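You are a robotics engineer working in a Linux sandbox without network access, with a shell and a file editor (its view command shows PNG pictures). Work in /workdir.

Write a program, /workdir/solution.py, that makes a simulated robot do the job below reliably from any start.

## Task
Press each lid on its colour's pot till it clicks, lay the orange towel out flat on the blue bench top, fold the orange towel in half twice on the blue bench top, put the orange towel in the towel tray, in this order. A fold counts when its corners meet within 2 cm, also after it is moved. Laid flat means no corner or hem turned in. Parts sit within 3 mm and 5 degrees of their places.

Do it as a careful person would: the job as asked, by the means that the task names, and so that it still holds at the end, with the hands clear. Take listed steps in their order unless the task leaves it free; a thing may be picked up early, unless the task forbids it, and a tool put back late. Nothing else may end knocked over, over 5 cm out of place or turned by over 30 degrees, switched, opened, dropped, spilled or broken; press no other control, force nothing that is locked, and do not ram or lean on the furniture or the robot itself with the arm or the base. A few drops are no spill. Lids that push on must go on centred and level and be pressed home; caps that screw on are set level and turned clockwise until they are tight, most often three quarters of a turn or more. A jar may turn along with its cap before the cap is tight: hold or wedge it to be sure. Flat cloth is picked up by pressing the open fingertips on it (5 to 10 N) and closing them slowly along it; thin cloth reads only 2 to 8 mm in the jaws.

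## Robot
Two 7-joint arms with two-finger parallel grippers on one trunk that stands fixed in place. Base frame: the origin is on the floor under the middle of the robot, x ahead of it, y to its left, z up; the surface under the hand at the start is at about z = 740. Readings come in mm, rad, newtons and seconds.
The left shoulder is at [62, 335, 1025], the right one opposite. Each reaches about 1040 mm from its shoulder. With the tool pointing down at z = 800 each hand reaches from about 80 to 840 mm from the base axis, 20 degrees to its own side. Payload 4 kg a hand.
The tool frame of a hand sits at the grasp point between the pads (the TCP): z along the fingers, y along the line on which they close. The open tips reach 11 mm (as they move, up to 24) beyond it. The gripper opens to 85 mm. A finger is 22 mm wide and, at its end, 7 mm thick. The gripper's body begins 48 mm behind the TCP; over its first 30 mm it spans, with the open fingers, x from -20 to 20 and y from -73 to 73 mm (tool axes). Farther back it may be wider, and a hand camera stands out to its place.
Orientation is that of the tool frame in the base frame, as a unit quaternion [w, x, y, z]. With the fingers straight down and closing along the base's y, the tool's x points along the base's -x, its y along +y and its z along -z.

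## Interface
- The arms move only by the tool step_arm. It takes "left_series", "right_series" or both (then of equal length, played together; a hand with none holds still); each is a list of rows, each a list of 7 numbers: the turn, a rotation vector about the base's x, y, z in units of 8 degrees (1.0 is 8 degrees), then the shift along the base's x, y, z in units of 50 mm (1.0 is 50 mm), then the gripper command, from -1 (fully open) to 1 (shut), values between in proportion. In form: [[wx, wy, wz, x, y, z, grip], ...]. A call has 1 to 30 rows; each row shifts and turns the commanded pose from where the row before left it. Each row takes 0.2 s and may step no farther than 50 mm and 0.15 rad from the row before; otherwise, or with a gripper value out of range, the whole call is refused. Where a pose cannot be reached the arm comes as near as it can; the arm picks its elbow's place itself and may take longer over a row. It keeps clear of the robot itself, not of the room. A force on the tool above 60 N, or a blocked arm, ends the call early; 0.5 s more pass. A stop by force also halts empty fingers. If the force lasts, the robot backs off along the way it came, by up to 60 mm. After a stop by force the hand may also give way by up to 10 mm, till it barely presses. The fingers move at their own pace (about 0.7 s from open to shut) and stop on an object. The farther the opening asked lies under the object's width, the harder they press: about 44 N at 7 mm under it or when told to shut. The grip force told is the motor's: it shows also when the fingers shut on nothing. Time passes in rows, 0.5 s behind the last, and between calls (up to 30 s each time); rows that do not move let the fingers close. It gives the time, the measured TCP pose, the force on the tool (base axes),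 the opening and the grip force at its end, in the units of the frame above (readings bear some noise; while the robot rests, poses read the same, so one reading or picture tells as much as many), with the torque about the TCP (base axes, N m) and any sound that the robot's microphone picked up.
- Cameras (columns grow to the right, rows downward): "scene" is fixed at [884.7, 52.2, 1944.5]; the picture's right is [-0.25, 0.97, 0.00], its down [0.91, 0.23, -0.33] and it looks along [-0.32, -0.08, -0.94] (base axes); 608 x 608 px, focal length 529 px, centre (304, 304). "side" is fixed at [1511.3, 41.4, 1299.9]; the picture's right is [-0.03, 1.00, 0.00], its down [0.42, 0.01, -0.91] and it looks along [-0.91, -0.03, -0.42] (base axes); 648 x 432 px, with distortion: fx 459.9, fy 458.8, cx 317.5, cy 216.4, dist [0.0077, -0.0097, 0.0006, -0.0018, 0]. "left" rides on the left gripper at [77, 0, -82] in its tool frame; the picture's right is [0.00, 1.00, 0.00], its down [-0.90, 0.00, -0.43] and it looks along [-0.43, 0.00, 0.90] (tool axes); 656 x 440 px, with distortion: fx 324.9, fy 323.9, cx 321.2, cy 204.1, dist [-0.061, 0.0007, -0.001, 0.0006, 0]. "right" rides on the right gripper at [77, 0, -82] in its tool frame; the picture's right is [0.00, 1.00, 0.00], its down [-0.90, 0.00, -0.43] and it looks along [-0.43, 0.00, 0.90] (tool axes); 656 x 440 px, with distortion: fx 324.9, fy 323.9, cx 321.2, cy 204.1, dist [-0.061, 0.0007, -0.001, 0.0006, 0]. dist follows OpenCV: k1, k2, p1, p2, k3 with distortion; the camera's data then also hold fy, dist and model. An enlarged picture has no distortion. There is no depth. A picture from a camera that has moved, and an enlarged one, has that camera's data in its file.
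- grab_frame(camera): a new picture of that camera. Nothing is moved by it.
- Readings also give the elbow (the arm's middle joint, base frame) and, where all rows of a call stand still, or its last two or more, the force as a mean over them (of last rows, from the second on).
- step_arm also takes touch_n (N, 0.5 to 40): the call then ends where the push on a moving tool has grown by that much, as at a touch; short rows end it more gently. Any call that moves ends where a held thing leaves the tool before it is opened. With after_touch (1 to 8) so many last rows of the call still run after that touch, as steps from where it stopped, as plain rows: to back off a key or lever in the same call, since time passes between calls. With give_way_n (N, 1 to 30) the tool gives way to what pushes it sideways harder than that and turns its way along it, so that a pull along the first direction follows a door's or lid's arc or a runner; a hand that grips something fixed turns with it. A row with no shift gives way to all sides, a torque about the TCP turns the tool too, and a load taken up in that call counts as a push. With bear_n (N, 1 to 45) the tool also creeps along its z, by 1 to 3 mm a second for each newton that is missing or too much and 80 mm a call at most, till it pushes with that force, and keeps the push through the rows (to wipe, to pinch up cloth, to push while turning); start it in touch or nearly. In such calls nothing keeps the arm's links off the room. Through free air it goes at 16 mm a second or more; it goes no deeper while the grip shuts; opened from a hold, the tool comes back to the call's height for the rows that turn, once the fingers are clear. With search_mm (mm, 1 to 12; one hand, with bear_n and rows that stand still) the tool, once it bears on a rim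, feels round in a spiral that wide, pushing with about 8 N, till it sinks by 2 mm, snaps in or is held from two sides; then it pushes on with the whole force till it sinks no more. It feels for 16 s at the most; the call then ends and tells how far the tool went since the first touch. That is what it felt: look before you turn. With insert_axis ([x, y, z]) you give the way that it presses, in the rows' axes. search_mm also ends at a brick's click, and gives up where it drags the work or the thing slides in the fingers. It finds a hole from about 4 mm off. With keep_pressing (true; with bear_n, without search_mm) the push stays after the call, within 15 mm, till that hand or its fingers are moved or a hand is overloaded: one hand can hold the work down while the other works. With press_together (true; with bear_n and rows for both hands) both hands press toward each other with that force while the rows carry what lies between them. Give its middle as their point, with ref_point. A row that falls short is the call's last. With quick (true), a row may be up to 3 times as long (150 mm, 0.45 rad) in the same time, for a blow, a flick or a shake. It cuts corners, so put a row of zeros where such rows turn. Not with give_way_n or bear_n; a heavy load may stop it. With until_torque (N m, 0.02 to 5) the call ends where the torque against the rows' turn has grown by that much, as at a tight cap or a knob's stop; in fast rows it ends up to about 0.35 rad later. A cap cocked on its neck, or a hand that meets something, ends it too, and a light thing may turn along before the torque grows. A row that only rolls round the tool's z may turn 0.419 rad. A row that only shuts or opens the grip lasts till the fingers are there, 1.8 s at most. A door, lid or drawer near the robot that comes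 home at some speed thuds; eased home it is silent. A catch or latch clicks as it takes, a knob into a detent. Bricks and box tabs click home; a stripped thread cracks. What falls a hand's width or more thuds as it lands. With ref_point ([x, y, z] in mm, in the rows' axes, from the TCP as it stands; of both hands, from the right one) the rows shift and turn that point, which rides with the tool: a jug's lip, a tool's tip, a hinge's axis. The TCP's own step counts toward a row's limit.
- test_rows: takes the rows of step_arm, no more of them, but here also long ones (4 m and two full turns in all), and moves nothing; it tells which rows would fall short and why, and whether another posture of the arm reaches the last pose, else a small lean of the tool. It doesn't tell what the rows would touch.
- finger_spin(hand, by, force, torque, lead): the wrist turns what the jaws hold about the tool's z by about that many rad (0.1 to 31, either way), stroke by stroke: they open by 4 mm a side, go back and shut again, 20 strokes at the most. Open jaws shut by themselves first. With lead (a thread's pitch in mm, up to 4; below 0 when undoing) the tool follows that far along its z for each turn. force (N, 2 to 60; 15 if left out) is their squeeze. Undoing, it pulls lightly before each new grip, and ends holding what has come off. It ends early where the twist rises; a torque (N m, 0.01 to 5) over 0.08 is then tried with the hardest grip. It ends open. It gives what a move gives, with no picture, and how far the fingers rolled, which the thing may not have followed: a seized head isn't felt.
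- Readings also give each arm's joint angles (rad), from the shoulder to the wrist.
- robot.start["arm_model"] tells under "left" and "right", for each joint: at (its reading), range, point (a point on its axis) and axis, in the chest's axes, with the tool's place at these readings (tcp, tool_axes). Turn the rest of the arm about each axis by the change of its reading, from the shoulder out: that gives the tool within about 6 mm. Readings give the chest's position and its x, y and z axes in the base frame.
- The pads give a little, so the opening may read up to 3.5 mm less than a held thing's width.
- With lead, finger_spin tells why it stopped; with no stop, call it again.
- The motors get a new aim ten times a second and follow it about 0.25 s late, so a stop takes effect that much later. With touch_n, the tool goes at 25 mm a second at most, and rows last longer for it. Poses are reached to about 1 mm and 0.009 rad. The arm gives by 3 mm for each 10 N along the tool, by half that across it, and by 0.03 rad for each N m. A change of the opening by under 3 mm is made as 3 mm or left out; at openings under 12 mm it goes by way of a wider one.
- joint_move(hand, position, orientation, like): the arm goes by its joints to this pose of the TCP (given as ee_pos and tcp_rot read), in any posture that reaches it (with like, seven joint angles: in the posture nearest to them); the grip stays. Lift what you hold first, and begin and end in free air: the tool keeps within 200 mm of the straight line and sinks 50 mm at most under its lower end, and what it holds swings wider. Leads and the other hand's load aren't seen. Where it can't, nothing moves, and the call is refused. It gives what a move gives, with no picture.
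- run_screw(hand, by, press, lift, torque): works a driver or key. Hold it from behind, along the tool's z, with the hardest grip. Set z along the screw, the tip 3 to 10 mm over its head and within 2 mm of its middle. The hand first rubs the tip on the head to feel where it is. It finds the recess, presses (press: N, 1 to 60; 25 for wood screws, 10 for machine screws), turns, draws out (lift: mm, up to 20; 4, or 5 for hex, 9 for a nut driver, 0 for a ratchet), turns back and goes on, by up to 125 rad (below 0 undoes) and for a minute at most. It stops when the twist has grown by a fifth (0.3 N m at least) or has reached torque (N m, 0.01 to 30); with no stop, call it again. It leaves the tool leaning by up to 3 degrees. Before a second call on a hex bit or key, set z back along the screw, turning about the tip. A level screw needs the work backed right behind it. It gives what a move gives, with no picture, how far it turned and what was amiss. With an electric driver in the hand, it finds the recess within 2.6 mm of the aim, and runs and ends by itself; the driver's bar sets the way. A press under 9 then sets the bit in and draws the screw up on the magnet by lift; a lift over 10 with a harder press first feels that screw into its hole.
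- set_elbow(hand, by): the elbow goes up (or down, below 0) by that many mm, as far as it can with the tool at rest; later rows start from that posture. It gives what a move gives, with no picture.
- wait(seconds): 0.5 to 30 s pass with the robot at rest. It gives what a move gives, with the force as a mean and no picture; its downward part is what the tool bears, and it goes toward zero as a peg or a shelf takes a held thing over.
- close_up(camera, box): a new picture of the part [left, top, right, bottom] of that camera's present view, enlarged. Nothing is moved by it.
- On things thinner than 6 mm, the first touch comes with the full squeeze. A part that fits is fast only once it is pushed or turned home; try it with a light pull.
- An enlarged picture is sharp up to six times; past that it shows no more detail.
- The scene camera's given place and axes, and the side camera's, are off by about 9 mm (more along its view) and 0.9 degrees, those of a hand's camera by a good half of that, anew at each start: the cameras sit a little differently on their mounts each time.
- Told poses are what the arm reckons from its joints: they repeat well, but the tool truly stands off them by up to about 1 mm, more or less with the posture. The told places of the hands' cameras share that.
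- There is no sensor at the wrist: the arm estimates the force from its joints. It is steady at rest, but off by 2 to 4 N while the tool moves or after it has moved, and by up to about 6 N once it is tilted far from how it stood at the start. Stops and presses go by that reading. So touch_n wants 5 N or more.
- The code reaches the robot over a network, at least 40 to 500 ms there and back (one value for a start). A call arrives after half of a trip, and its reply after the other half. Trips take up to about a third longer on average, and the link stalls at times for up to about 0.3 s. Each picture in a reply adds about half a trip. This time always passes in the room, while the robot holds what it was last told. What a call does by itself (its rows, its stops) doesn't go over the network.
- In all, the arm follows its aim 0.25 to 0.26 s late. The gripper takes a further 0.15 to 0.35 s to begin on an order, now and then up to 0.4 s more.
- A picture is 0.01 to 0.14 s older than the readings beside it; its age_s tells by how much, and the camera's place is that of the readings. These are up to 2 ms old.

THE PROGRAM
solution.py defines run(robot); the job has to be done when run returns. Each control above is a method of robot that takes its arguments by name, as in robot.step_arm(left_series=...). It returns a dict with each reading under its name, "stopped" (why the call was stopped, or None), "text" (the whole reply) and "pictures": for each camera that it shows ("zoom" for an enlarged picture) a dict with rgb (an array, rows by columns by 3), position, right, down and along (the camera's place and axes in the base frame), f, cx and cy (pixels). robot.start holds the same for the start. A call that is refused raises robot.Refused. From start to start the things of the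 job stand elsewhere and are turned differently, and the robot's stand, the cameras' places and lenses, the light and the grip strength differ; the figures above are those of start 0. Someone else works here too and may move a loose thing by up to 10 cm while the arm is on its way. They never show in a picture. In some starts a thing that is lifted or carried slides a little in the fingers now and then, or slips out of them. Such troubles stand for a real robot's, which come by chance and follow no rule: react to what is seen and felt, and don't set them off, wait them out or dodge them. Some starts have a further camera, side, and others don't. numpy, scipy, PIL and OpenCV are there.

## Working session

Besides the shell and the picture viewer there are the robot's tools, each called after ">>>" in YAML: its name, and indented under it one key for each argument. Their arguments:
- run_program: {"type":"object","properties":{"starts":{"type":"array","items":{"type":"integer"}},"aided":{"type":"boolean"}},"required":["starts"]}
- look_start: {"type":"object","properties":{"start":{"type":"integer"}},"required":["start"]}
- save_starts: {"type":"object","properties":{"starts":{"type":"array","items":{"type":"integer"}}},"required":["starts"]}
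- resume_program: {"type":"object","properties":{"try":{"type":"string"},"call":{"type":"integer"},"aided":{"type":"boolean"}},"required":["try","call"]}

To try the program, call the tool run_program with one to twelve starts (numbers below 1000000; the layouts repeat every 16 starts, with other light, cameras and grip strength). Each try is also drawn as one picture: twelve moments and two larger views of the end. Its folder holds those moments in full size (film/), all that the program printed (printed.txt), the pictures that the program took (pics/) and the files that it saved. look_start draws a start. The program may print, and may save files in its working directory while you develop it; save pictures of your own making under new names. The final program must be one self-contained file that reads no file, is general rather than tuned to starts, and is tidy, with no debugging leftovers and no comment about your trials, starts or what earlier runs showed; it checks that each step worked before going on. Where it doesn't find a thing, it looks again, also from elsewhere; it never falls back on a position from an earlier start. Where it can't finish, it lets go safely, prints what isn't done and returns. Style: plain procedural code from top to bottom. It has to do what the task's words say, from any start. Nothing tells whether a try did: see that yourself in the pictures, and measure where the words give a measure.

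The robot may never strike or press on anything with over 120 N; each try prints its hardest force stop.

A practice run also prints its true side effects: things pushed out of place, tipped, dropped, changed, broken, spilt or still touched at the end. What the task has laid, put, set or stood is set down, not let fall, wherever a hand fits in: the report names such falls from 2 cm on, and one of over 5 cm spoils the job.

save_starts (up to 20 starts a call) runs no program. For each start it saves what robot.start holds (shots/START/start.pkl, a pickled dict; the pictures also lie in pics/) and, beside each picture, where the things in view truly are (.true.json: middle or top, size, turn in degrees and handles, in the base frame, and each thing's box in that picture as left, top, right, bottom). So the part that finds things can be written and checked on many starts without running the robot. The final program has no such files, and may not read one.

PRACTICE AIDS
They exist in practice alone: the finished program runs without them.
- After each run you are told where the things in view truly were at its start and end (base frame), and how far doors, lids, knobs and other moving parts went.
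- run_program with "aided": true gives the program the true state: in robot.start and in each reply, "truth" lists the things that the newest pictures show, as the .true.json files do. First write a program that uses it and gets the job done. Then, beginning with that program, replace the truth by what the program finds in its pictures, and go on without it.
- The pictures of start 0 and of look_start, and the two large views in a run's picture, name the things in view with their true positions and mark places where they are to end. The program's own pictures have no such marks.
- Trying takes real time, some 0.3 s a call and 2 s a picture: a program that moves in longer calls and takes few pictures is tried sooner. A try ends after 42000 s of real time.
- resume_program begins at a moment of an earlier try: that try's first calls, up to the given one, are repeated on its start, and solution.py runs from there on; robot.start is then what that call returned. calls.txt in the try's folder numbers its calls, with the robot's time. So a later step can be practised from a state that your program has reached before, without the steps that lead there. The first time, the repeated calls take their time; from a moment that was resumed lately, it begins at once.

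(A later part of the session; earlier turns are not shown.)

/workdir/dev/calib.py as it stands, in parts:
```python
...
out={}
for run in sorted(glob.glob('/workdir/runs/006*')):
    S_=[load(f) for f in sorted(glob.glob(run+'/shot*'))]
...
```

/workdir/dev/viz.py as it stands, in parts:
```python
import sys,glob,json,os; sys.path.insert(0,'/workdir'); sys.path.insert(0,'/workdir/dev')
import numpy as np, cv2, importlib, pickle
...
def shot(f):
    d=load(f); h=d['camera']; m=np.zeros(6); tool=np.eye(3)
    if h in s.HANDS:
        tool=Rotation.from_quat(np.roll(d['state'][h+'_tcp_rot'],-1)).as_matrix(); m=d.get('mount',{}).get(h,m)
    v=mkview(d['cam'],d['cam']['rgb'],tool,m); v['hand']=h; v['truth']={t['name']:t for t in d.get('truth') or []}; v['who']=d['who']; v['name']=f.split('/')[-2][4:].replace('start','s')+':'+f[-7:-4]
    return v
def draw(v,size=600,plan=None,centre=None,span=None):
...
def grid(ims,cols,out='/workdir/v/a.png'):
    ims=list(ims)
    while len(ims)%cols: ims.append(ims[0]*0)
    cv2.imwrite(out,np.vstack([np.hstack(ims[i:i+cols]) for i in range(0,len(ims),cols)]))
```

>>> run_program:
  starts: [0,1,2,3,4,5,6,8,10,12,13,15]
  aided: true

```text
start 0: the program ran to its end; ended at 502 s after 225 calls; force stops 0; side effects: none; picture: runs/008_start0/film.png
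truly, at the start (base frame, mm): red pot lid middle [600.0, -494.0, 746.0], turned -144.0 degrees; yellow pot lid middle [489.0, -548.0, 746.0], turned -126.0 degrees; green pot lid middle [332.0, -488.0, 746.0], turned 11.0 degrees; purple pot lid middle [433.0, -651.0, 746.0], turned 5.0 degrees; orange towel middle [563.0, -28.0, 757.0], its own corners [[536.0, -58.0, 741.0], [634.0, -135.0, 743.0], [642.0, -44.0, 741.0], [527.0, 131.0, 741.0]], 31% lying open; blue bench top top [680.0, -100.0, 740.0], turned -90.0 degrees; tray top [636.0, 304.0, 744.0], turned -97.0 degrees; towel tray middle [636.0, 304.0, 757.0], turned -97.0 degrees
truly, at the end (base frame, mm): red pot lid middle [600.0, -494.0, 746.0], turned -144.0 degrees; yellow pot lid middle [489.0, -548.0, 746.0], turned -126.0 degrees; green pot lid middle [332.0, -488.0, 746.0], turned 11.0 degrees; purple pot lid middle [433.0, -651.0, 746.0], turned 5.0 degrees; orange towel middle [627.0, -133.0, 751.0], its own corners [[667.0, -107.0, 741.0], [770.0, -147.0, 778.0], [462.0, -120.0, 752.0], [606.0, -121.0, 744.0]], 32% lying open; blue bench top top [680.0, -100.0, 740.0], turned -90.0 degrees; tray top [636.0, 304.0, 744.0], turned -97.0 degrees

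start 1: the program ran to its end; ended at 670 s after 311 calls; force stops 0; side effects: none; picture: runs/008_start1/film.png
truly, at the start (base frame, mm): red pot lid middle [498.0, -451.0, 746.0], turned -143.0 degrees; yellow pot lid middle [761.0, -437.0, 746.0], turned 164.0 degrees; green pot lid middle [372.0, -310.0, 746.0], turned 126.0 degrees; purple pot lid middle [460.0, -354.0, 746.0], turned -104.0 degrees; orange towel middle [543.0, 25.0, 758.0], its own corners [[528.0, -24.0, 741.0], [603.0, -65.0, 762.0], [643.0, 60.0, 741.0], [446.0, 154.0, 741.0]], 26% lying open; blue bench top top [680.0, 50.0, 740.0], turned -90.0 degrees; tray top [537.0, 434.0, 744.0], turned -109.0 degrees; towel tray middle [537.0, 434.0, 757.0], turned -109.0 degrees
truly, at the end (base frame, mm): red pot lid middle [498.0, -451.0, 746.0], turned -143.0 degrees; yellow pot lid middle [761.0, -437.0, 746.0], turned 164.0 degrees; green pot lid middle [372.0, -310.0, 746.0], turned 126.0 degrees; purple pot lid middle [460.0, -354.0, 746.0], turned -104.0 degrees; orange towel middle [559.0, 26.0, 752.0], its own corners [[726.0, 46.0, 741.0], [665.0, 98.0, 741.0], [592.0, 15.0, 749.0], [408.0, -34.0, 765.0]], 32% lying open; blue bench top top [680.0, 50.0, 740.0], turned -90.0 degrees; tray top [537.0, 434.0, 744.0], turned -109.0 degrees; towel tray middle [537.0, 434.0, 757.0], turned -109.0 degrees

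start 2: the program ran to its end; ended at 519 s after 219 calls; force stops 0; side effects: none; picture: runs/008_start2/film.png
truly, at the start (base frame, mm): red pot lid middle [431.0, -436.0, 746.0], turned 5.0 degrees; yellow pot lid middle [819.0, -179.0, 746.0], turned 13.0 degrees; green pot lid middle [610.0, -366.0, 746.0], turned -86.0 degrees; purple pot lid middle [599.0, -488.0, 746.0], turned 81.0 degrees; orange towel middle [607.0, 52.0, 758.0], its own corners [[592.0, 24.0, 741.0], [704.0, -25.0, 754.0], [681.0, 62.0, 744.0], [508.0, 205.0, 741.0]], 30% lying open; blue bench top top [680.0, 50.0, 740.0], turned -90.0 degrees; tray top [600.0, 435.0, 744.0], turned -78.0 degrees
truly, at the end (base frame, mm): red pot lid middle [431.0, -436.0, 746.0], turned 5.0 degrees; yellow pot lid middle [819.0, -179.0, 746.0], turned 13.0 degrees; green pot lid middle [610.0, -366.0, 746.0], turned -86.0 degrees; purple pot lid middle [599.0, -488.0, 746.0], turned 81.0 degrees; orange towel middle [629.0, 18.0, 754.0], its own corners [[568.0, 0.0, 743.0], [406.0, 46.0, 769.0], [683.0, 57.0, 742.0], [778.0, -77.0, 741.0]], 34% lying open; blue bench top top [680.0, 50.0, 740.0], turned -90.0 degrees; tray top [600.0, 435.0, 744.0], turned -78.0 degrees; towel tray middle [600.0, 435.0, 757.0], turned -78.0 degrees

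start 3: the program ran to its end; ended at 397 s after 186 calls; force stops 0; side effects: none; picture: runs/008_start3/film.png
truly, at the start (base frame, mm): red pot lid middle [631.0, -178.0, 746.0], turned 45.0 degrees; yellow pot lid middle [507.0, -486.0, 746.0], turned -10.0 degrees; green pot lid middle [360.0, -393.0, 746.0], turned 75.0 degrees; purple pot lid middle [351.0, -485.0, 746.0], turned -122.0 degrees; orange towel middle [548.0, 20.0, 758.0], its own corners [[542.0, 2.0, 741.0], [555.0, -84.0, 748.0], [647.0, -23.0, 767.0], [589.0, 148.0, 741.0]], 25% lying open; blue bench top top [580.0, 50.0, 740.0], turned -90.0 degrees; tray top [439.0, 381.0, 744.0], turned -79.0 degrees; towel tray middle [439.0, 381.0, 757.0], turned -79.0 degrees
truly, at the end (base frame, mm): red pot lid middle [631.0, -178.0, 746.0], turned 45.0 degrees; yellow pot lid middle [507.0, -486.0, 746.0], turned -10.0 degrees; green pot lid middle [360.0, -393.0, 746.0], turned 75.0 degrees; purple pot lid middle [351.0, -485.0, 746.0], turned -122.0 degrees; orange towel middle [445.0, 14.0, 756.0], its own corners [[254.0, 25.0, 741.0], [431.0, 75.0, 756.0], [633.0, -28.0, 741.0], [497.0, 3.0, 754.0]], 28% lying open; blue bench top top [580.0, 50.0, 740.0], turned -90.0 degrees; tray top [439.0, 381.0, 744.0], turned -79.0 degrees; towel tray middle [439.0, 381.0, 757.0], turned -79.0 degrees

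start 4: the program ran to its end; ended at 752 s after 339 calls; force stops 0; side effects: none; picture: runs/008_start4/film.png
truly, at the start (base frame, mm): red pot lid middle [694.0, -304.0, 746.0], turned -39.0 degrees; yellow pot lid middle [335.0, -465.0, 746.0], turned -63.0 degrees; green pot lid middle [338.0, -373.0, 746.0], turned -167.0 degrees; purple pot lid middle [452.0, -411.0, 746.0], turned 47.0 degrees; orange towel middle [583.0, -15.0, 757.0], its own corners [[570.0, -38.0, 741.0], [593.0, -122.0, 756.0], [676.0, -27.0, 741.0], [590.0, 126.0, 741.0]], 28% lying open; blue bench top top [630.0, 0.0, 740.0], turned -90.0 degrees; tray top [594.0, 427.0, 744.0], turned -110.0 degrees; towel tray middle [594.0, 427.0, 757.0], turned -110.0 degrees
truly, at the end (base frame, mm): red pot lid middle [694.0, -304.0, 746.0], turned -39.0 degrees; yellow pot lid middle [335.0, -465.0, 746.0], turned -63.0 degrees; green pot lid middle [338.0, -373.0, 746.0], turned -167.0 degrees; purple pot lid middle [452.0, -411.0, 746.0], turned 47.0 degrees; orange towel middle [553.0, -4.0, 753.0], its own corners [[345.0, -21.0, 741.0], [447.0, 18.0, 741.0], [787.0, -38.0, 745.0], [643.0, 22.0, 741.0]], 31% lying open; blue bench top top [630.0, 0.0, 740.0], turned -90.0 degrees; tray top [594.0, 427.0, 744.0], turned -110.0 degrees

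start 5: the program ran to its end; ended at 674 s after 310 calls; force stops 0; side effects: none; picture: runs/008_start5/film.png
truly, at the start (base frame, mm): red pot lid middle [565.0, -431.0, 746.0], turned -174.0 degrees; yellow pot lid middle [342.0, -514.0, 746.0], turned -98.0 degrees; green pot lid middle [631.0, -531.0, 746.0], turned -125.0 degrees; purple pot lid middle [438.0, -500.0, 746.0], turned -137.0 degrees; orange towel middle [502.0, -14.0, 757.0], its own corners [[492.0, -43.0, 741.0], [533.0, -120.0, 751.0], [621.0, -6.0, 741.0], [462.0, 133.0, 741.0]], 28% lying open; blue bench top top [630.0, -50.0, 740.0], turned -90.0 degrees; tray top [523.0, 333.0, 744.0], turned -70.0 degrees; towel tray middle [523.0, 333.0, 757.0], turned -70.0 degrees
truly, at the end (base frame, mm): red pot lid middle [565.0, -431.0, 746.0], turned -174.0 degrees; yellow pot lid middle [342.0, -514.0, 746.0], turned -98.0 degrees; green pot lid middle [631.0, -531.0, 746.0], turned -125.0 degrees; purple pot lid middle [438.0, -500.0, 746.0], turned -137.0 degrees; orange towel middle [574.0, -63.0, 750.0], its own corners [[604.0, -9.0, 741.0], [684.0, -82.0, 743.0], [427.0, -98.0, 763.0], [581.0, -47.0, 746.0]], 29% lying open; blue bench top top [630.0, -50.0, 740.0], turned -90.0 degrees; tray top [523.0, 333.0, 744.0], turned -70.0 degrees; towel tray middle [523.0, 333.0, 757.0], turned -70.0 degrees

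start 6: the program ran to its end; ended at 852 s after 371 calls; force stops 0; side effects: none; picture: runs/008_start6/film.png
truly, at the start (base frame, mm): red pot lid middle [733.0, -423.0, 746.0], turned -67.0 degrees; yellow pot lid middle [546.0, -400.0, 746.0], turned -9.0 degrees; green pot lid middle [559.0, -503.0, 746.0], turned 49.0 degrees; purple pot lid middle [451.0, -428.0, 746.0], turned -126.0 degrees; orange towel middle [578.0, -1.0, 758.0], its own corners [[554.0, -37.0, 741.0], [601.0, -111.0, 757.0], [671.0, 5.0, 741.0], [549.0, 113.0, 741.0]], 24% lying open; blue bench top top [630.0, 0.0, 740.0], turned -90.0 degrees; tray top [552.0, 352.0, 744.0], turned -79.0 degrees; towel tray middle [552.0, 352.0, 757.0], turned -79.0 degrees
truly, at the end (base frame, mm): red pot lid middle [733.0, -423.0, 746.0], turned -67.0 degrees; yellow pot lid middle [546.0, -400.0, 746.0], turned -9.0 degrees; green pot lid middle [559.0, -503.0, 746.0], turned 49.0 degrees; purple pot lid middle [451.0, -428.0, 746.0], turned -126.0 degrees; orange towel middle [545.0, -60.0, 755.0], its own corners [[625.0, -101.0, 742.0], [668.0, -1.0, 741.0], [374.0, 15.0, 741.0], [515.0, -33.0, 742.0]], 29% lying open; blue bench top top [630.0, 0.0, 740.0], turned -90.0 degrees; tray top [552.0, 352.0, 744.0], turned -79.0 degrees; towel tray middle [552.0, 352.0, 757.0], turned -79.0 degrees

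start 8: the program ran to its end; ended at 542 s after 239 calls; force stops 0; side effects: none; picture: runs/008_start8/film.png
truly, at the start (base frame, mm): red pot lid middle [741.0, -435.0, 746.0], turned 127.0 degrees; yellow pot lid middle [644.0, -541.0, 746.0], turned 89.0 degrees; green pot lid middle [291.0, -541.0, 746.0], turned 87.0 degrees; purple pot lid middle [446.0, -523.0, 746.0], turned 172.0 degrees; orange towel middle [520.0, -45.0, 757.0], its own corners [[506.0, -64.0, 741.0], [517.0, -148.0, 755.0], [611.0, -63.0, 741.0], [531.0, 110.0, 741.0]], 26% lying open; blue bench top top [580.0, -100.0, 740.0], turned -90.0 degrees; tray top [529.0, 254.0, 744.0], turned -66.0 degrees; towel tray middle [529.0, 254.0, 757.0], turned -66.0 degrees
truly, at the end (base frame, mm): red pot lid middle [741.0, -435.0, 746.0], turned 127.0 degrees; yellow pot lid middle [644.0, -541.0, 746.0], turned 89.0 degrees; green pot lid middle [291.0, -541.0, 746.0], turned 87.0 degrees; purple pot lid middle [446.0, -523.0, 746.0], turned 172.0 degrees; orange towel middle [460.0, -123.0, 756.0], its own corners [[439.0, -118.0, 741.0], [324.0, -132.0, 741.0], [609.0, -95.0, 758.0], [627.0, -117.0, 741.0]], 31% lying open; blue bench top top [580.0, -100.0, 740.0], turned -90.0 degrees; tray top [529.0, 254.0, 744.0], turned -66.0 degrees; towel tray middle [529.0, 254.0, 757.0], turned -66.0 degrees

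start 10: the program ran to its end; ended at 508 s after 227 calls; force stops 0; side effects: none; picture: runs/008_start10/film.png
truly, at the start (base frame, mm): red pot lid middle [668.0, -519.0, 746.0], turned -130.0 degrees; yellow pot lid middle [880.0, -292.0, 746.0], turned 36.0 degrees; green pot lid middle [554.0, -595.0, 746.0], turned -128.0 degrees; purple pot lid middle [539.0, -485.0, 746.0], turned 51.0 degrees; orange towel middle [585.0, -89.0, 757.0], its own corners [[602.0, -108.0, 741.0], [659.0, -170.0, 758.0], [666.0, -44.0, 741.0], [489.0, 5.0, 741.0]], 28% lying open; blue bench top top [730.0, -50.0, 740.0], turned -90.0 degrees; tray top [673.0, 253.0, 744.0], turned -90.0 degrees; towel tray middle [673.0, 253.0, 757.0], turned -90.0 degrees
truly, at the end (base frame, mm): red pot lid middle [668.0, -519.0, 746.0], turned -130.0 degrees; yellow pot lid middle [880.0, -292.0, 746.0], turned 36.0 degrees; green pot lid middle [554.0, -595.0, 746.0], turned -128.0 degrees; purple pot lid middle [539.0, -485.0, 746.0], turned 51.0 degrees; orange towel middle [601.0, -68.0, 752.0], its own corners [[549.0, -48.0, 773.0], [609.0, -99.0, 751.0], [814.0, -57.0, 747.0], [695.0, -82.0, 741.0]], 29% lying open; blue bench top top [730.0, -50.0, 740.0], turned -90.0 degrees; tray top [673.0, 253.0, 744.0], turned -90.0 degrees; towel tray middle [673.0, 253.0, 757.0], turned -90.0 degrees

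start 12: the program ran to its end; ended at 696 s after 293 calls; force stops 0; side effects: none; picture: runs/008_start12/film.png
truly, at the start (base frame, mm): red pot lid middle [489.0, -456.0, 746.0], turned -20.0 degrees; yellow pot lid middle [777.0, -408.0, 746.0], turned 74.0 degrees; green pot lid middle [696.0, -499.0, 746.0], turned 34.0 degrees; purple pot lid middle [593.0, -612.0, 746.0], turned -123.0 degrees; orange towel middle [624.0, -56.0, 758.0], its own corners [[622.0, -82.0, 741.0], [691.0, -140.0, 758.0], [723.0, -34.0, 741.0], [560.0, 68.0, 741.0]], 24% lying open; blue bench top top [730.0, -50.0, 740.0], turned -90.0 degrees; tray top [666.0, 261.0, 744.0], turned -95.0 degrees; towel tray middle [666.0, 261.0, 757.0], turned -95.0 degrees
truly, at the end (base frame, mm): red pot lid middle [489.0, -456.0, 746.0], turned -20.0 degrees; yellow pot lid middle [777.0, -408.0, 746.0], turned 74.0 degrees; green pot lid middle [696.0, -499.0, 746.0], turned 34.0 degrees; purple pot lid middle [593.0, -612.0, 746.0], turned -123.0 degrees; orange towel middle [582.0, -191.0, 763.0], its own corners [[584.0, -84.0, 741.0], [541.0, -166.0, 790.0], [597.0, -170.0, 741.0], [548.0, -227.0, 741.0]], 17% lying open; blue bench top top [730.0, -50.0, 740.0], turned -90.0 degrees; tray top [666.0, 261.0, 744.0], turned -95.0 degrees

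start 13: the program ran to its end; ended at 437 s after 211 calls; force stops 0; side effects: none; picture: runs/008_start13/film.png
truly, at the start (base frame, mm): red pot lid middle [518.0, -576.0, 746.0], turned -148.0 degrees; yellow pot lid middle [845.0, -486.0, 746.0], turned 39.0 degrees; green pot lid middle [459.0, -674.0, 746.0], turned 31.0 degrees; purple pot lid middle [602.0, -605.0, 746.0], turned -131.0 degrees; orange towel middle [627.0, -103.0, 758.0], its own corners [[620.0, -126.0, 741.0], [646.0, -210.0, 767.0], [718.0, -147.0, 741.0], [619.0, 33.0, 741.0]], 27% lying open; blue bench top top [730.0, -150.0, 740.0], turned -90.0 degrees; tray top [572.0, 151.0, 744.0], turned -86.0 degrees; towel tray middle [572.0, 151.0, 757.0], turned -86.0 degrees
truly, at the end (base frame, mm): red pot lid middle [518.0, -576.0, 746.0], turned -148.0 degrees; yellow pot lid middle [845.0, -486.0, 746.0], turned 39.0 degrees; green pot lid middle [459.0, -674.0, 746.0], turned 31.0 degrees; purple pot lid middle [602.0, -605.0, 746.0], turned -131.0 degrees; orange towel middle [640.0, -189.0, 752.0], its own corners [[547.0, -221.0, 744.0], [654.0, -180.0, 776.0], [699.0, -164.0, 741.0], [770.0, -238.0, 741.0]], 30% lying open; blue bench top top [730.0, -150.0, 740.0], turned -90.0 degrees; tray top [572.0, 151.0, 744.0], turned -86.0 degrees

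start 15: the program ran to its end; ended at 593 s after 245 calls; force stops 0; side effects: none; picture: runs/008_start15/film.png
truly, at the start (base frame, mm): red pot lid middle [550.0, -444.0, 746.0], turned 176.0 degrees; yellow pot lid middle [780.0, -360.0, 746.0], turned -9.0 degrees; green pot lid middle [622.0, -565.0, 746.0], turned 50.0 degrees; purple pot lid middle [449.0, -507.0, 746.0], turned -26.0 degrees; orange towel middle [552.0, -63.0, 760.0], its own corners [[544.0, -91.0, 741.0], [605.0, -151.0, 746.0], [630.0, -51.0, 741.0], [457.0, 72.0, 741.0]], 28% lying open; blue bench top top [680.0, -50.0, 740.0], turned -90.0 degrees; tray top [598.0, 358.0, 744.0], turned -63.0 degrees; towel tray middle [598.0, 358.0, 757.0], turned -63.0 degrees
truly, at the end (base frame, mm): red pot lid middle [550.0, -444.0, 746.0], turned 176.0 degrees; yellow pot lid middle [780.0, -360.0, 746.0], turned -9.0 degrees; green pot lid middle [622.0, -565.0, 746.0], turned 50.0 degrees; purple pot lid middle [449.0, -507.0, 746.0], turned -26.0 degrees; orange towel middle [502.0, -56.0, 757.0], its own corners [[516.0, -83.0, 778.0], [572.0, -38.0, 766.0], [568.0, -75.0, 741.0], [629.0, -78.0, 741.0]], 20% lying open; blue bench top top [680.0, -50.0, 740.0], turned -90.0 degrees; tray top [598.0, 358.0, 744.0], turned -63.0 degrees; towel tray middle [598.0, 358.0, 757.0], turned -63.0 degrees
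```

```bash
cd /workdir && cat > dev/brief.py <<'E'
"""brief.py RUN [width] [from] [to]: notes and odd events of a trace"""
import sys,glob,re
W=int(sys.argv[2]) if len(sys.argv)>2 else 130
a=int(sys.argv[3]) if len(sys.argv)>3 else 0; b=int(sys.argv[4]) if len(sys.argv)>4 else 10**6
for run in sorted(glob.glob('/workdir/runs/'+sys.argv[1])):
    print('==',run[14:]); n=0; head=''
    for l in open(run+'/trace.txt'):
        l=l.rstrip()
        if re.match(r'\d+ ',l): n=int(l.split()[0]); head=l.split()[2]
        if not a<=n<=b: continue
        if l.startswith('##') and not l.startswith(('## calib','## flat?','## examine','## trailing')) or l.startswith('REF'): print(n,re.sub(r'array|np.float64|\s+(?=\s)|\.(?=[,\] ])','',l[3:])[:W])
        elif '!!' in l and 'changed by as much' not in l and 'pushes with' not in l: print(n,head[:34],l.strip()[3:W])
E
python3 dev/brief.py '008_start[01]' 150 | head -90; grep -h '!!' runs/008*/trace.txt | sed 's/[0-9.]\+/N/g' | cut -c1-150 | sort | uniq -c | sort -rn | head -20
```

```text
== 008_start0
2 zone 330.0 -101.69296985386538 536.6140602922692
71 pinched left [537 109] 2.4
82 pinched right [ 582 -203] 3.1
91 peaks left [610 -32] [(([613, 16]), ([0.12, 0.55, 0.24, 0 , 0 ]))]
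97 pinched right [590 11] 0.3
111 pinched right [ 560 -147] 0.0
119 pinched right [ 493 -111] 2.4
140 pinched left [ 543 -120] 0.0
154 pinched left [ 558 -109] 0.0
156 LOST
165 sides [101 118 288 319] area 0.338
171 pinched right [714 -68] 1.8
172 carry<take_lowest_corner<spread_on stopped in row 16 (right hand): the held thing left the tool; the commanded pose is now the measured one
172 LOST
192 pinched right [556 -45] 3.1
203 pinched left [487 -88] 3.1
218 pinched right [ 580 -159] 1.8
219 carry<spread_once<spread_towel stopped in row 9 (right hand): the held thing left the tool; the commanded pose is now the measured one
219 LOST
225 TROUBLE the towel was not laid out flat
== 008_start1
2 zone 330.0 25.851273879754217 491.70254775950843
60 sides [114 115 126 273] area 0.259
66 pinched left [460 136] 2.9
77 pinched right [579 6] 2.9
86 peaks left [610 96] [(([614, 136]), ([0.03, 0.51, 0.15, 0 , 0 ]))]
92 pinched right [590 131] 2.0
94 span 250.0
95 carry<lay_from_hem<spread_once stopped in row 3 (right hand): the held thing left the tool; the commanded pose is now the measured one
95 LOST
111 pinched right [418 39] 0.0
119 pinched right [618 -34] 0.7
127 pinched right [721 -15] 0.0
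135 pinched right [487 6] 2.9
146 pinched left [521 106] 10.1
161 pinched right [550 -40] 2.3
176 pinched left [497 93] 2.9
191 pinched right [561 -8] 2.9
206 pinched left [496 86] 3.2
209 LOST
225 pinched right [782 -68] 3.2
254 pinched left [430 42] 3.2
259 set_opening<let_go<take_hem right hand out of reach, approached as far as the arm can: row 1 (row 1: the arm can't take that pose from this posture; short by 0.0 mm and 0.07 r
263 peaks left [610 96] []
275 pinched right [571 6] 3.2
284 peaks left [610 96] []
296 pinched right [492 -10] 3.6
305 peaks right [610 -44] []
305 LOST
311 TROUBLE the towel was not laid out flat
    238      !! stops so far: N
      6      !! stopped in row N (right hand): the held thing left the tool; the commanded pose is now the measured one
      3      !! stops so far: N | stopped in row N (right hand): the arm was blocked; the commanded pose is now the measured one
      2      !! stopped in row N (left hand): the held thing left the tool; the commanded pose is now the measured one
      1      !! right hand out of reach, approached as far as the arm can: row N (row N: the arm can't take that pose from this posture; short by N mm and N r
      1      !! right hand out of reach, approached as far as the arm can: row N (row N: joint N at its end (N is at the shoulder); short by N mm and N rad)
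      1      !! left hand out of reach, approached as far as the arm can: row N (row N: the arm can't take that pose from this posture; short by N mm and N ra
```

```bash
cd /workdir && awk '/^6[6-9] |^7[0-2] |^8[0-2] |^9[3-8] |^10[89] |^11[01] /{p=1} /^7[3-9] |^8[3-9] |^99 |^112 /{p=0} p' runs/008_start0/trace.txt | cut -c1-170 | sed 's/ q=.*//' ; cat > dev/show.py <<'E'
"""show.py RUN a-b,c cols size: plans (or raw pictures for fixed cameras) of shots"""
import sys; sys.path.insert(0,'/workdir/dev')
from viz import *
cols=int(sys.argv[2]); size=int(sys.argv[3]); ims=[]
for item in sys.argv[1].split(' '):
    run,sel=item.split(':'); raw=sel.endswith('r'); sel=sel.rstrip('r')
    for f in sorted(glob.glob(f'/workdir/runs/{run}/shot_*.pkl')):
        n=int(f[-7:-4])
        if any(int(p.split('-')[0])<=n<=int(p.split('-')[-1]) for p in sel.split(',')):
            v=shot(f)
            if v['hand'] in s.HANDS and not raw: ims.append(draw(v,size))
            else:
                im=(v['rgb'][...,::-1]*255).astype(np.uint8)
                if v['hand']=='side' and im.shape[1]==648: im=im[:,108:540]
                k=size/max(im.shape[:2]); im=cv2.resize(im,None,fx=k,fy=k,interpolation=cv2.INTER_AREA)
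                im=cv2.copyMakeBorder(im,0,size-im.shape[0],0,size-im.shape[1],0); cv2.putText(im,v['name'],(4,16),0,.5,(0,255,255),2); ims.append(im)
grid(ims,cols); print(len(ims))
E
python3 dev/show.py '008_start0:60-140' 5 380
```

```text
66 step travel<look<examine left_=16 t=117.8 real=306
     l [476.4, 103.0, 893.1] F=[0.1, -0.4, -0.1] w=85.0 g=0.1
67 step snap<look<examine left_=1 t=118.7 real=308
     l [476.6, 103.0, 893.1] F=[-0.2, -0.6, -0.2] w=85.0 g=0.1
68 grab snap<look<examine<take_hold camer=left
## examine left [528. 129.] [(array([530., 132.]), array([0.18, 0.31, 0.2 , 0.  , 0.  ]))]
69 step travel<pinch<pinch_corner left_=4 t=121.1 real=317
     l [536.7, 109.0, 805.3] F=[1.1, -1.1, 1.1] w=38.1 g=0.1
70 step pinch<pinch_corner<take_hold left_=3 t=122.4 real=328
     l [536.6, 108.5, 766.0] F=[-0.1, -0.5, 1.2] w=38.1 g=0.1
     towel [[536, -58, 741], [634, -135, 743], [642, -44, 741], [526, 131, 741]] open=0.31 top=807.0
71 step pinch<pinch_corner<take_hold left_=4 bear_=7 t=129.3 real=435
     l [538.7, 108.5, 765.5] F=[0.3, -2.0, 5.9] w=2.4 g=18.6
     towel [[536, -58, 741], [634, -135, 743], [644, -45, 741], [533, 114, 740]] open=0.31 top=807.0
## pinched left [537. 109.] 2.4
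72 step carry<take_lowest_corner<spread_once left_=18 t=133.5 real=497
     l [527.2, -219.1, 1282.2] F=[0.3, -0.7, -0.1] w=2.4 g=18.4
     towel [[471, -241, 869], [543, -171, 788], [517, -228, 1047], [540, -232, 1254]] open=0.13 top=1282.0
80 step travel<pinch<pinch_corner right=4 t=149.9 real=655
     r [582.8, -203.2, 805.3] F=[-0.6, 0.1, 1.4] w=38.1 g=0.0
81 step pinch<pinch_corner<take_lowest_corner right=3 t=151.1 real=666
     r [581.4, -202.8, 765.9] F=[-0.7, 0.3, 3.1] w=38.1 g=0.1
     towel [[535, -61, 743], [540, -204, 746], [619, 30, 741], [538, 113, 946]] open=0.32 top=965.0
82 step pinch<pinch_corner<take_lowest_corner right=4 bear_=7 t=158.2 real=774
     r [583.4, -202.5, 766.7] F=[-2.0, 0.5, 7.6] w=3.1 g=5.6
     towel [[536, -74, 743], [543, -212, 745], [620, 29, 741], [538, 113, 946]] open=0.32 top=965.0
## pinched right [ 582. -203.] 3.1
93 step snap<look<examine right=1 t=178.2 real=965
     r [615.3, -41.6, 893.2] F=[0.2, 0.4, 0.8] w=84.7 g=0.0
94 grab snap<look<examine<take_hem camer=right
## examine right [613.  16.] [(array([613.,  16.]), array([0.09, 0.34, 0.22, 0.  , 0.  ]))]
95 step travel<pinch<pinch_corner right=4 t=180.6 real=984
     r [589.5, 10.5, 805.9] F=[-1.2, -0.9, 1.6] w=37.4 g=0.0
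96 step pinch<pinch_corner<take_hem right=3 t=181.8 real=994
     r [589.6, 10.4, 765.8] F=[-0.1, -1.3, 1.2] w=37.4 g=0.0
97 step pinch<pinch_corner<take_hem right=4 bear_=7 t=188.5 real=1056
     r [591.2, 11.2, 765.4] F=[-0.8, -0.1, 6.8] w=0.3 g=1.8
     towel [[478, -219, 741], [470, -288, 741], [596, 14, 740], [397, 122, 806]] open=0.57 top=825.0
## pinched right [590.  11.] 0.3
98 step set_opening<let_go<pinch right=1 t=190.6 real=1078
     r [591.3, 11.2, 765.2] F=[0.0, 0.0, 0.8] w=60.5 g=0.1
     towel [[478, -219, 741], [470, -288, 741], [611, 5, 741], [397, 122, 806]] open=0.57 top=825.0
108 grab snap<look<examine<take_lowest_corner camer=right
## examine right [ 559. -170.] [(array([ 560., -171.]), array([0.67, 1.05, 0.74, 0.  , 0.  ]))]
109 step travel<pinch<pinch_corner right=4 t=216.5 real=1298
     r [559.4, -147.0, 817.8] F=[0.1, 0.5, 0.6] w=38.5 g=0.1
110 step pinch<pinch_corner<take_lowest_corner right=3 t=217.7 real=1309
     r [561.3, -146.7, 777.4] F=[0.4, 0.5, 2.0] w=38.5 g=0.1
111 step pinch<pinch_corner<take_lowest_corner right=4 bear_=7 t=219.8 real=1329
     r [561.2, -146.4, 773.9] F=[0.5, 0.5, 1.6] w=0.0 g=32.6
## pinched right [ 560. -147.] 0.0
14
```

View /workdir/v/a.png

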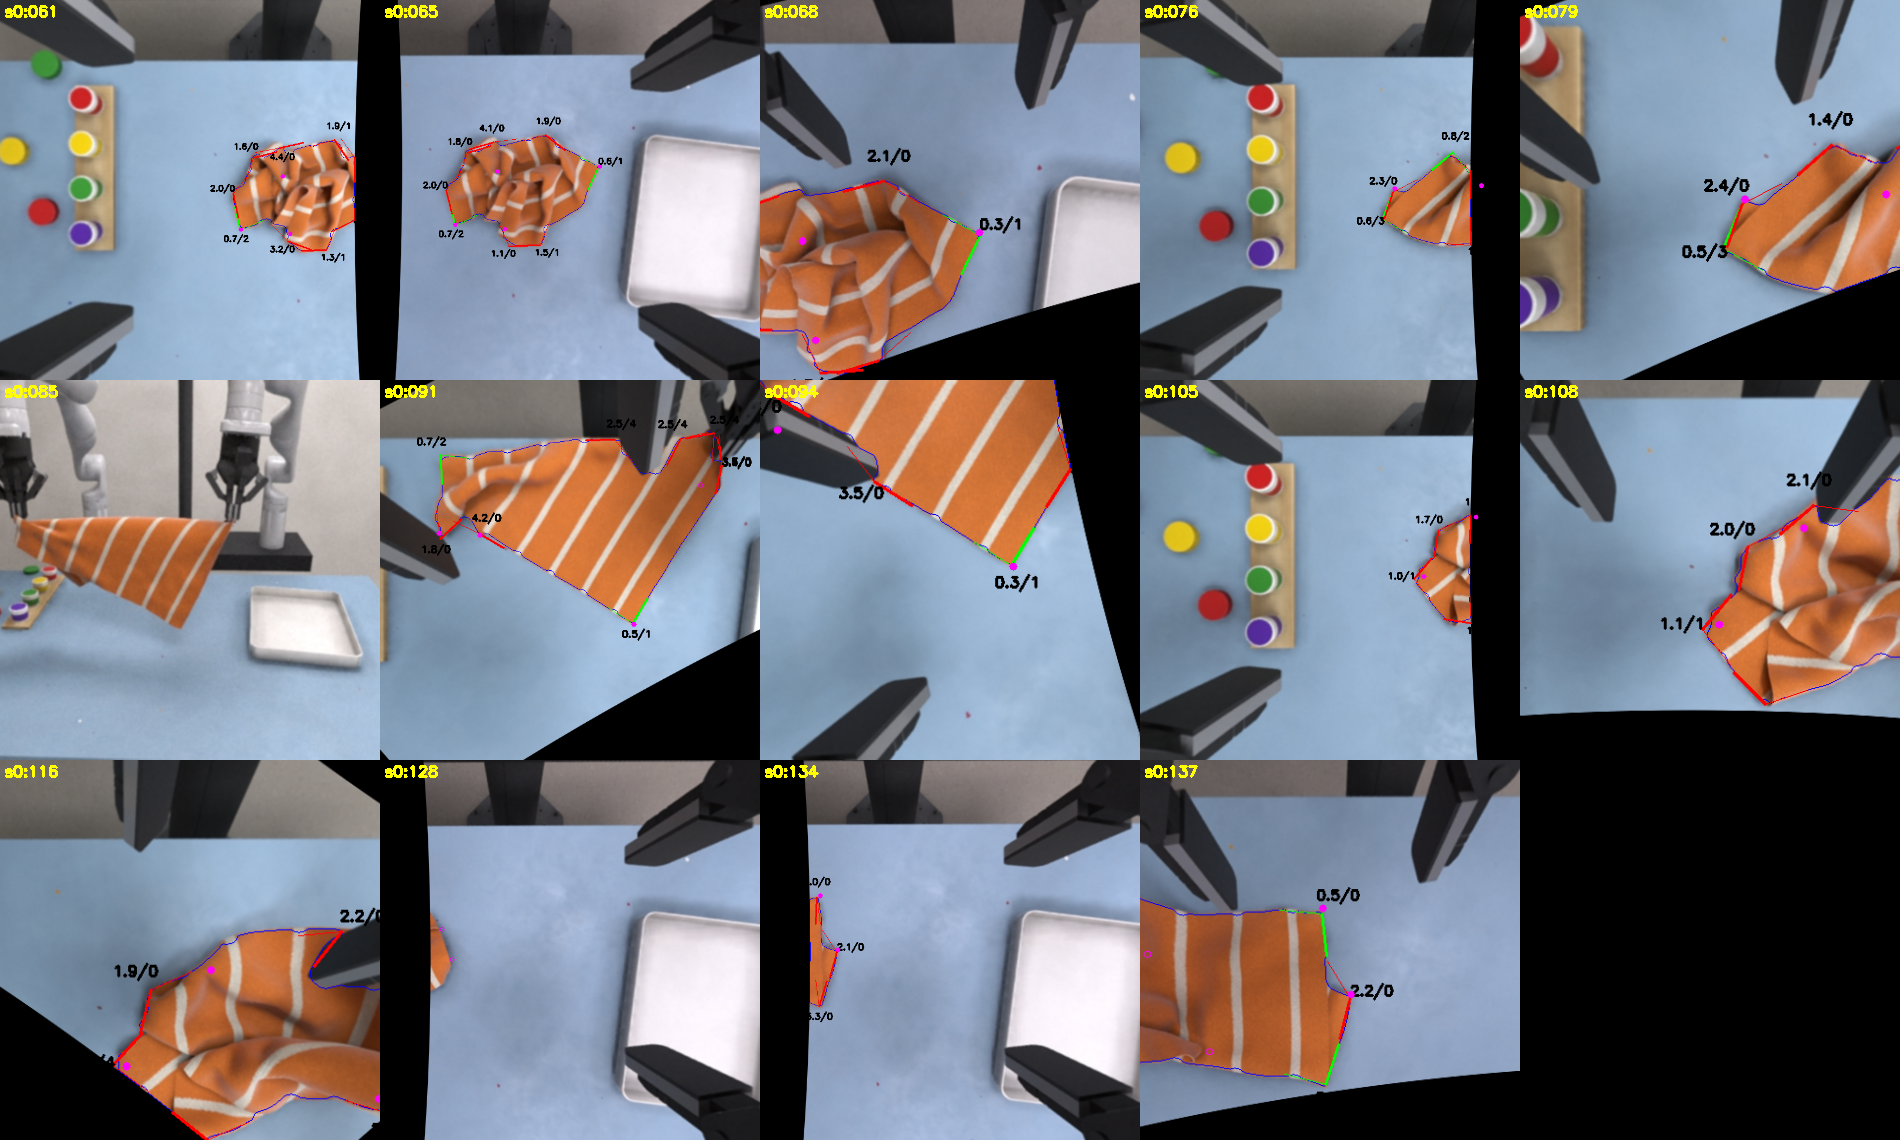

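```bash
cd /workdir && python3 - <<'E'
import glob,re,numpy as np
rows=[]
for run in sorted(glob.glob('runs/008_*')):
    L=open(run+'/trace.txt').read().split('\n'); tw=None; out=[]
    for i,l in enumerate(L):
        if l.startswith('     towel'): 
            tw=np.array(eval(l[11:l.index(']]')+2]))
        if l.startswith('## examine'):
            m=re.search(r'\[\(array\(\[(.*?)\]\), array\(\[(.*?)\]\)',l)
            if m: tip=np.array(eval(m[1])); fl=max(eval(m[2])); d=np.linalg.norm(tw[:,:2]-tip,axis=1).min()
        if 'bear_=7' in l:
            r=re.search(r'([lr]) \[(.*?)\] F=\[(.*?)\] w=(\S+) g=(\S+)',L[i+1]); z=eval(r[2])[2]; F=eval(r[3])[2]
            nxt=next((re.search(r'w=(\S+)',x)[1] for x in L[i+2:] if x.startswith('     '+r[1]+' [')),None)
            who={'take_hold':'H','take_lowest_corner':'L','take_hem':'P'}[l.split()[2].split('<')[-1]]
            out.append(f"{who} f{fl:.1f} d{d:.0f} z{z:.0f} w{r[4]}/g{float(r[5]):.0f}>{nxt if float(r[4])>=.8 else '-'}")
    print(run[9:],' | '.join(out[:7]))
E
python3 dev/brief.py '008_start*' 150 | grep -v "pinched\|sides\|stops so far: .$\|zone" | cut -c1-120 | awk '/^==/{n=0} n++<6'
```

```text
start0 H f0.3 d3 z766 w2.4/g19>2.4 | L f0.5 d55 z767 w3.1/g6>2.8 | P f0.3 d2 z765 w0.3/g2>- | L f1.1 d18 z774 w0.0/g33>- | L f1.9 d64 z768 w2.4/g18>2.4 | L f2.2 d4 z772 w0.0/g35>- | L f1.5 d10 z765 w0.0/g35>-
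start1 H f0.4 d1 z765 w2.9/g13>2.9 | L f0.4 d1 z766 w2.9/g7>2.9 | P f0.4 d1 z766 w2.0/g14>1.3 | H f1.5 d30 z767 w0.0/g29>- | H f1.2 d129 z768 w0.7/g0>- | H f1.2 d8 z779 w0.0/g30>- | H f2.3 d96 z767 w2.9/g8>2.0
start10 H f0.6 d28 z765 w2.9/g12>2.5 | L f0.6 d62 z767 w3.2/g32>4.8 | H f1.3 d133 z767 w3.2/g5>3.2 | H f0.4 d117 z766 w3.2/g7>2.9 | L f1.7 d28 z766 w8.7/g25>8.7 | L f1.1 d57 z767 w3.6/g6>2.9 | L f1.7 d29 z766 w2.9/g12>2.5
start12 H f1.9 d22 z771 w6.4/g19>2.1 | L f0.8 d4 z765 w2.3/g4>2.1 | L f2.5 d12 z767 w2.1/g26>2.1 | L f0.5 d1 z766 w0.0/g3>- | L f0.6 d59 z766 w3.9/g16>3.7 | L f2.5 d8 z768 w2.3/g10>2.3 | L f1.4 d3 z766 w0.0/g0>-
start13 H f1.2 d11 z775 w0.0/g36>- | H f1.8 d34 z768 w2.1/g15>1.6 | L f0.3 d3 z765 w2.9/g7>2.9 | L f0.3 d2 z766 w2.3/g18>2.3 | P f0.3 d0 z766 w1.6/g13>1.3 | H f1.1 d69 z782 w0.0/g34>- | H f0.5 d69 z767 w2.3/g15>2.1
start15 H f0.4 d2 z765 w3.2/g9>3.2 | L f0.8 d74 z767 w2.9/g9>2.9 | H f0.4 d4 z767 w2.9/g5>2.5 | L f0.4 d2 z765 w2.9/g6>2.9 | P f0.4 d1 z766 w0.4/g2>- | L f1.4 d56 z769 w3.2/g30>3.2 | H f2.1 d19 z778 w0.0/g25>-
start2 H f0.3 d2 z766 w2.8/g10>2.8 | L f0.4 d2 z767 w2.8/g9>2.8 | H f1.7 d1 z768 w1.8/g25>1.8 | H f1.1 d44 z768 w3.8/g7>3.8 | L f0.9 d3 z767 w0.0/g2>- | L f0.5 d84 z766 w3.1/g7>2.8 | L f1.7 d4 z768 w1.8/g25>1.8
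start3 H f0.7 d16 z766 w3.1/g8>2.7 | L f0.5 d41 z768 w3.1/g16>3.1 | H f0.3 d2 z765 w1.2/g42>0.8 | L f0.5 d3 z766 w0.4/g1>- | L f1.8 d73 z769 w0.4/g41>- | H f1.2 d41 z782 w0.0/g34>- | H f1.2 d72 z767 w2.7/g19>2.7
start4 H f0.8 d19 z766 w3.3/g6>2.9 | L f0.3 d3 z764 w2.9/g10>2.9 | P f0.3 d1 z764 w0.0/g1>- | L f1.6 d56 z766 w4.4/g22>2.4 | L f0.8 d52 z766 w4.0/g23>4.0 | L f1.0 d88 z767 w2.0/g23>2.0 | L f0.4 d2 z766 w1.5/g5>1.1
start5 H f0.5 d4 z766 w2.7/g7>2.7 | L f2.0 d5 z772 w0.0/g25>- | L f2.0 d9 z770 w0.0/g28>- | L f3.1 d4 z766 w0.8/g1>0.4 | H f0.5 d2 z766 w3.1/g11>3.1 | L f0.3 d55 z766 w2.7/g14>2.7 | L f0.9 d69 z766 w2.7/g14>2.7
start6 H f1.4 d26 z768 w0.0/g2>- | H f2.3 d61 z771 w2.4/g9>1.6 | L f1.3 d19 z766 w4.1/g7>4.1 | L f1.1 d100 z768 w3.2/g24>2.7 | L f0.9 d34 z766 w3.5/g5>3.5 | L f0.3 d1 z766 w0.0/g0>- | L f0.8 d128 z767 w3.2/g9>3.2
start8 H f0.3 d2 z766 w3.0/g14>3.0 | L f0.4 d0 z766 w2.2/g15>2.2 | P f0.3 d1 z765 w1.1/g40>0.7 | H f1.7 d92 z768 w0.7/g40>- | H f1.2 d37 z772 w1.5/g40>1.5 | L f0.9 d43 z769 w3.0/g40>2.2 | L f1.4 d68 z767 w6.7/g28>2.2
== 008_start0
91 peaks left [610 -32] [(([613, 16]), ([0.12, 0.55, 0.24, 0 , 0 ]))]
156 LOST
172 carry<take_lowest_corner<spread_on stopped in row 16 (right hand): the held thing left the tool; the commanded pose 
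172 LOST
219 carry<spread_once<spread_towel stopped in row 9 (right hand): the held thing left the tool; the commanded pose is no
== 008_start1
86 peaks left [610 96] [(([614, 136]), ([0.03, 0.51, 0.15, 0 , 0 ]))]
94 span 250.0
95 carry<lay_from_hem<spread_once stopped in row 3 (right hand): the held thing left the tool; the commanded pose is now
95 LOST
209 LOST
== 008_start10
78 carry<take_hem<spread_once stops so far: 1 | stopped in row 6 (right hand): the arm was blocked; the commanded pose i
78 LOST
125 LOST
221 peaks left [660 -24] []
221 LOST
== 008_start12
149 LOST
255 LOST
287 carry<take_lowest_corner<spread_on stopped in row 10 (left hand): the held thing left the tool; the commanded pose i
287 LOST
293 TROUBLE the towel was not laid out flat
== 008_start13
110 peaks left [ 660 -130] [(([667, -89]), ([0.02, 0.43, 0.17, 0 , 0 ]))]
118 span 250.0
119 carry<lay_from_hem<spread_once stopped in row 3 (right hand): the held thing left the tool; the commanded pose is no
119 LOST
187 carry<take_hem<spread_once stops so far: 1 | stopped in row 6 (right hand): the arm was blocked; the commanded pose 
== 008_start15
85 peaks right [ 610 -139] [(([ 520, -118]), ([0.25, 0.33, 0.32, 0 , 0 ]))]
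109 LOST
144 peaks left [610 1] [(([617, 44]), ([0.09, 0.37, 0.41, 0 , 0 ]))]
185 LOST
239 LOST
== 008_start2
79 carry<take_hem<spread_once stopped in row 5 (right hand): the held thing left the tool; the commanded pose is now the
79 LOST
124 LOST
213 LOST
219 TROUBLE the towel was not laid out flat
== 008_start3
75 travel<pinch<pinch_corner right hand out of reach, approached as far as the arm can: row 2 (row 2: joint 1 at its end
84 carry<take_hem<spread_once stops so far: 1 | stopped in row 15 (right hand): the arm was blocked; the commanded pose 
84 LOST
123 LOST
180 LOST
== 008_start4
83 peaks left [560 66] [(([553, 117]), ([0.01, 0.5 , 0.23, 0 , 0 ]))]
138 set_opening<let_go<take_hem left hand out of reach, approached as far as the arm can: row 1 (row 1: the arm can't ta
142 peaks right [560 -74] []
163 peaks left [560 66] [(([547, 105]), ([0.23, 0.44, 0.08, 0 , 0 ]))]
170 carry<lay_from_hem<spread_once stopped in row 6 (left hand): the held thing left the tool; the commanded pose is now
== 008_start5
105 LOST
142 peaks right [ 560 -146] [(([ 547, -181]), ([0.04, 0.34, 0.25, 0 , 0 ]))]
163 peaks left [560 -6] []
184 peaks right [ 560 -146] [(([ 558, -200]), ([0.09, 0.36, 0.23, 0 , 0 ]))]
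230 LOST
== 008_start6
151 peaks left [560 38] [(([473, 3]), ([0.08, 0.34, 0.27, 0 , 0 ]))]
159 span 250.0
160 span 258.0
161 span 266.0
250 LOST
== 008_start8
85 peaks left [510 -73] [(([515, -40]), ([0.04, 0.46, 0.2 , 0 , 0 ]))]
92 LOST
188 peaks left [510 -73] []
188 LOST
233 LOST
```

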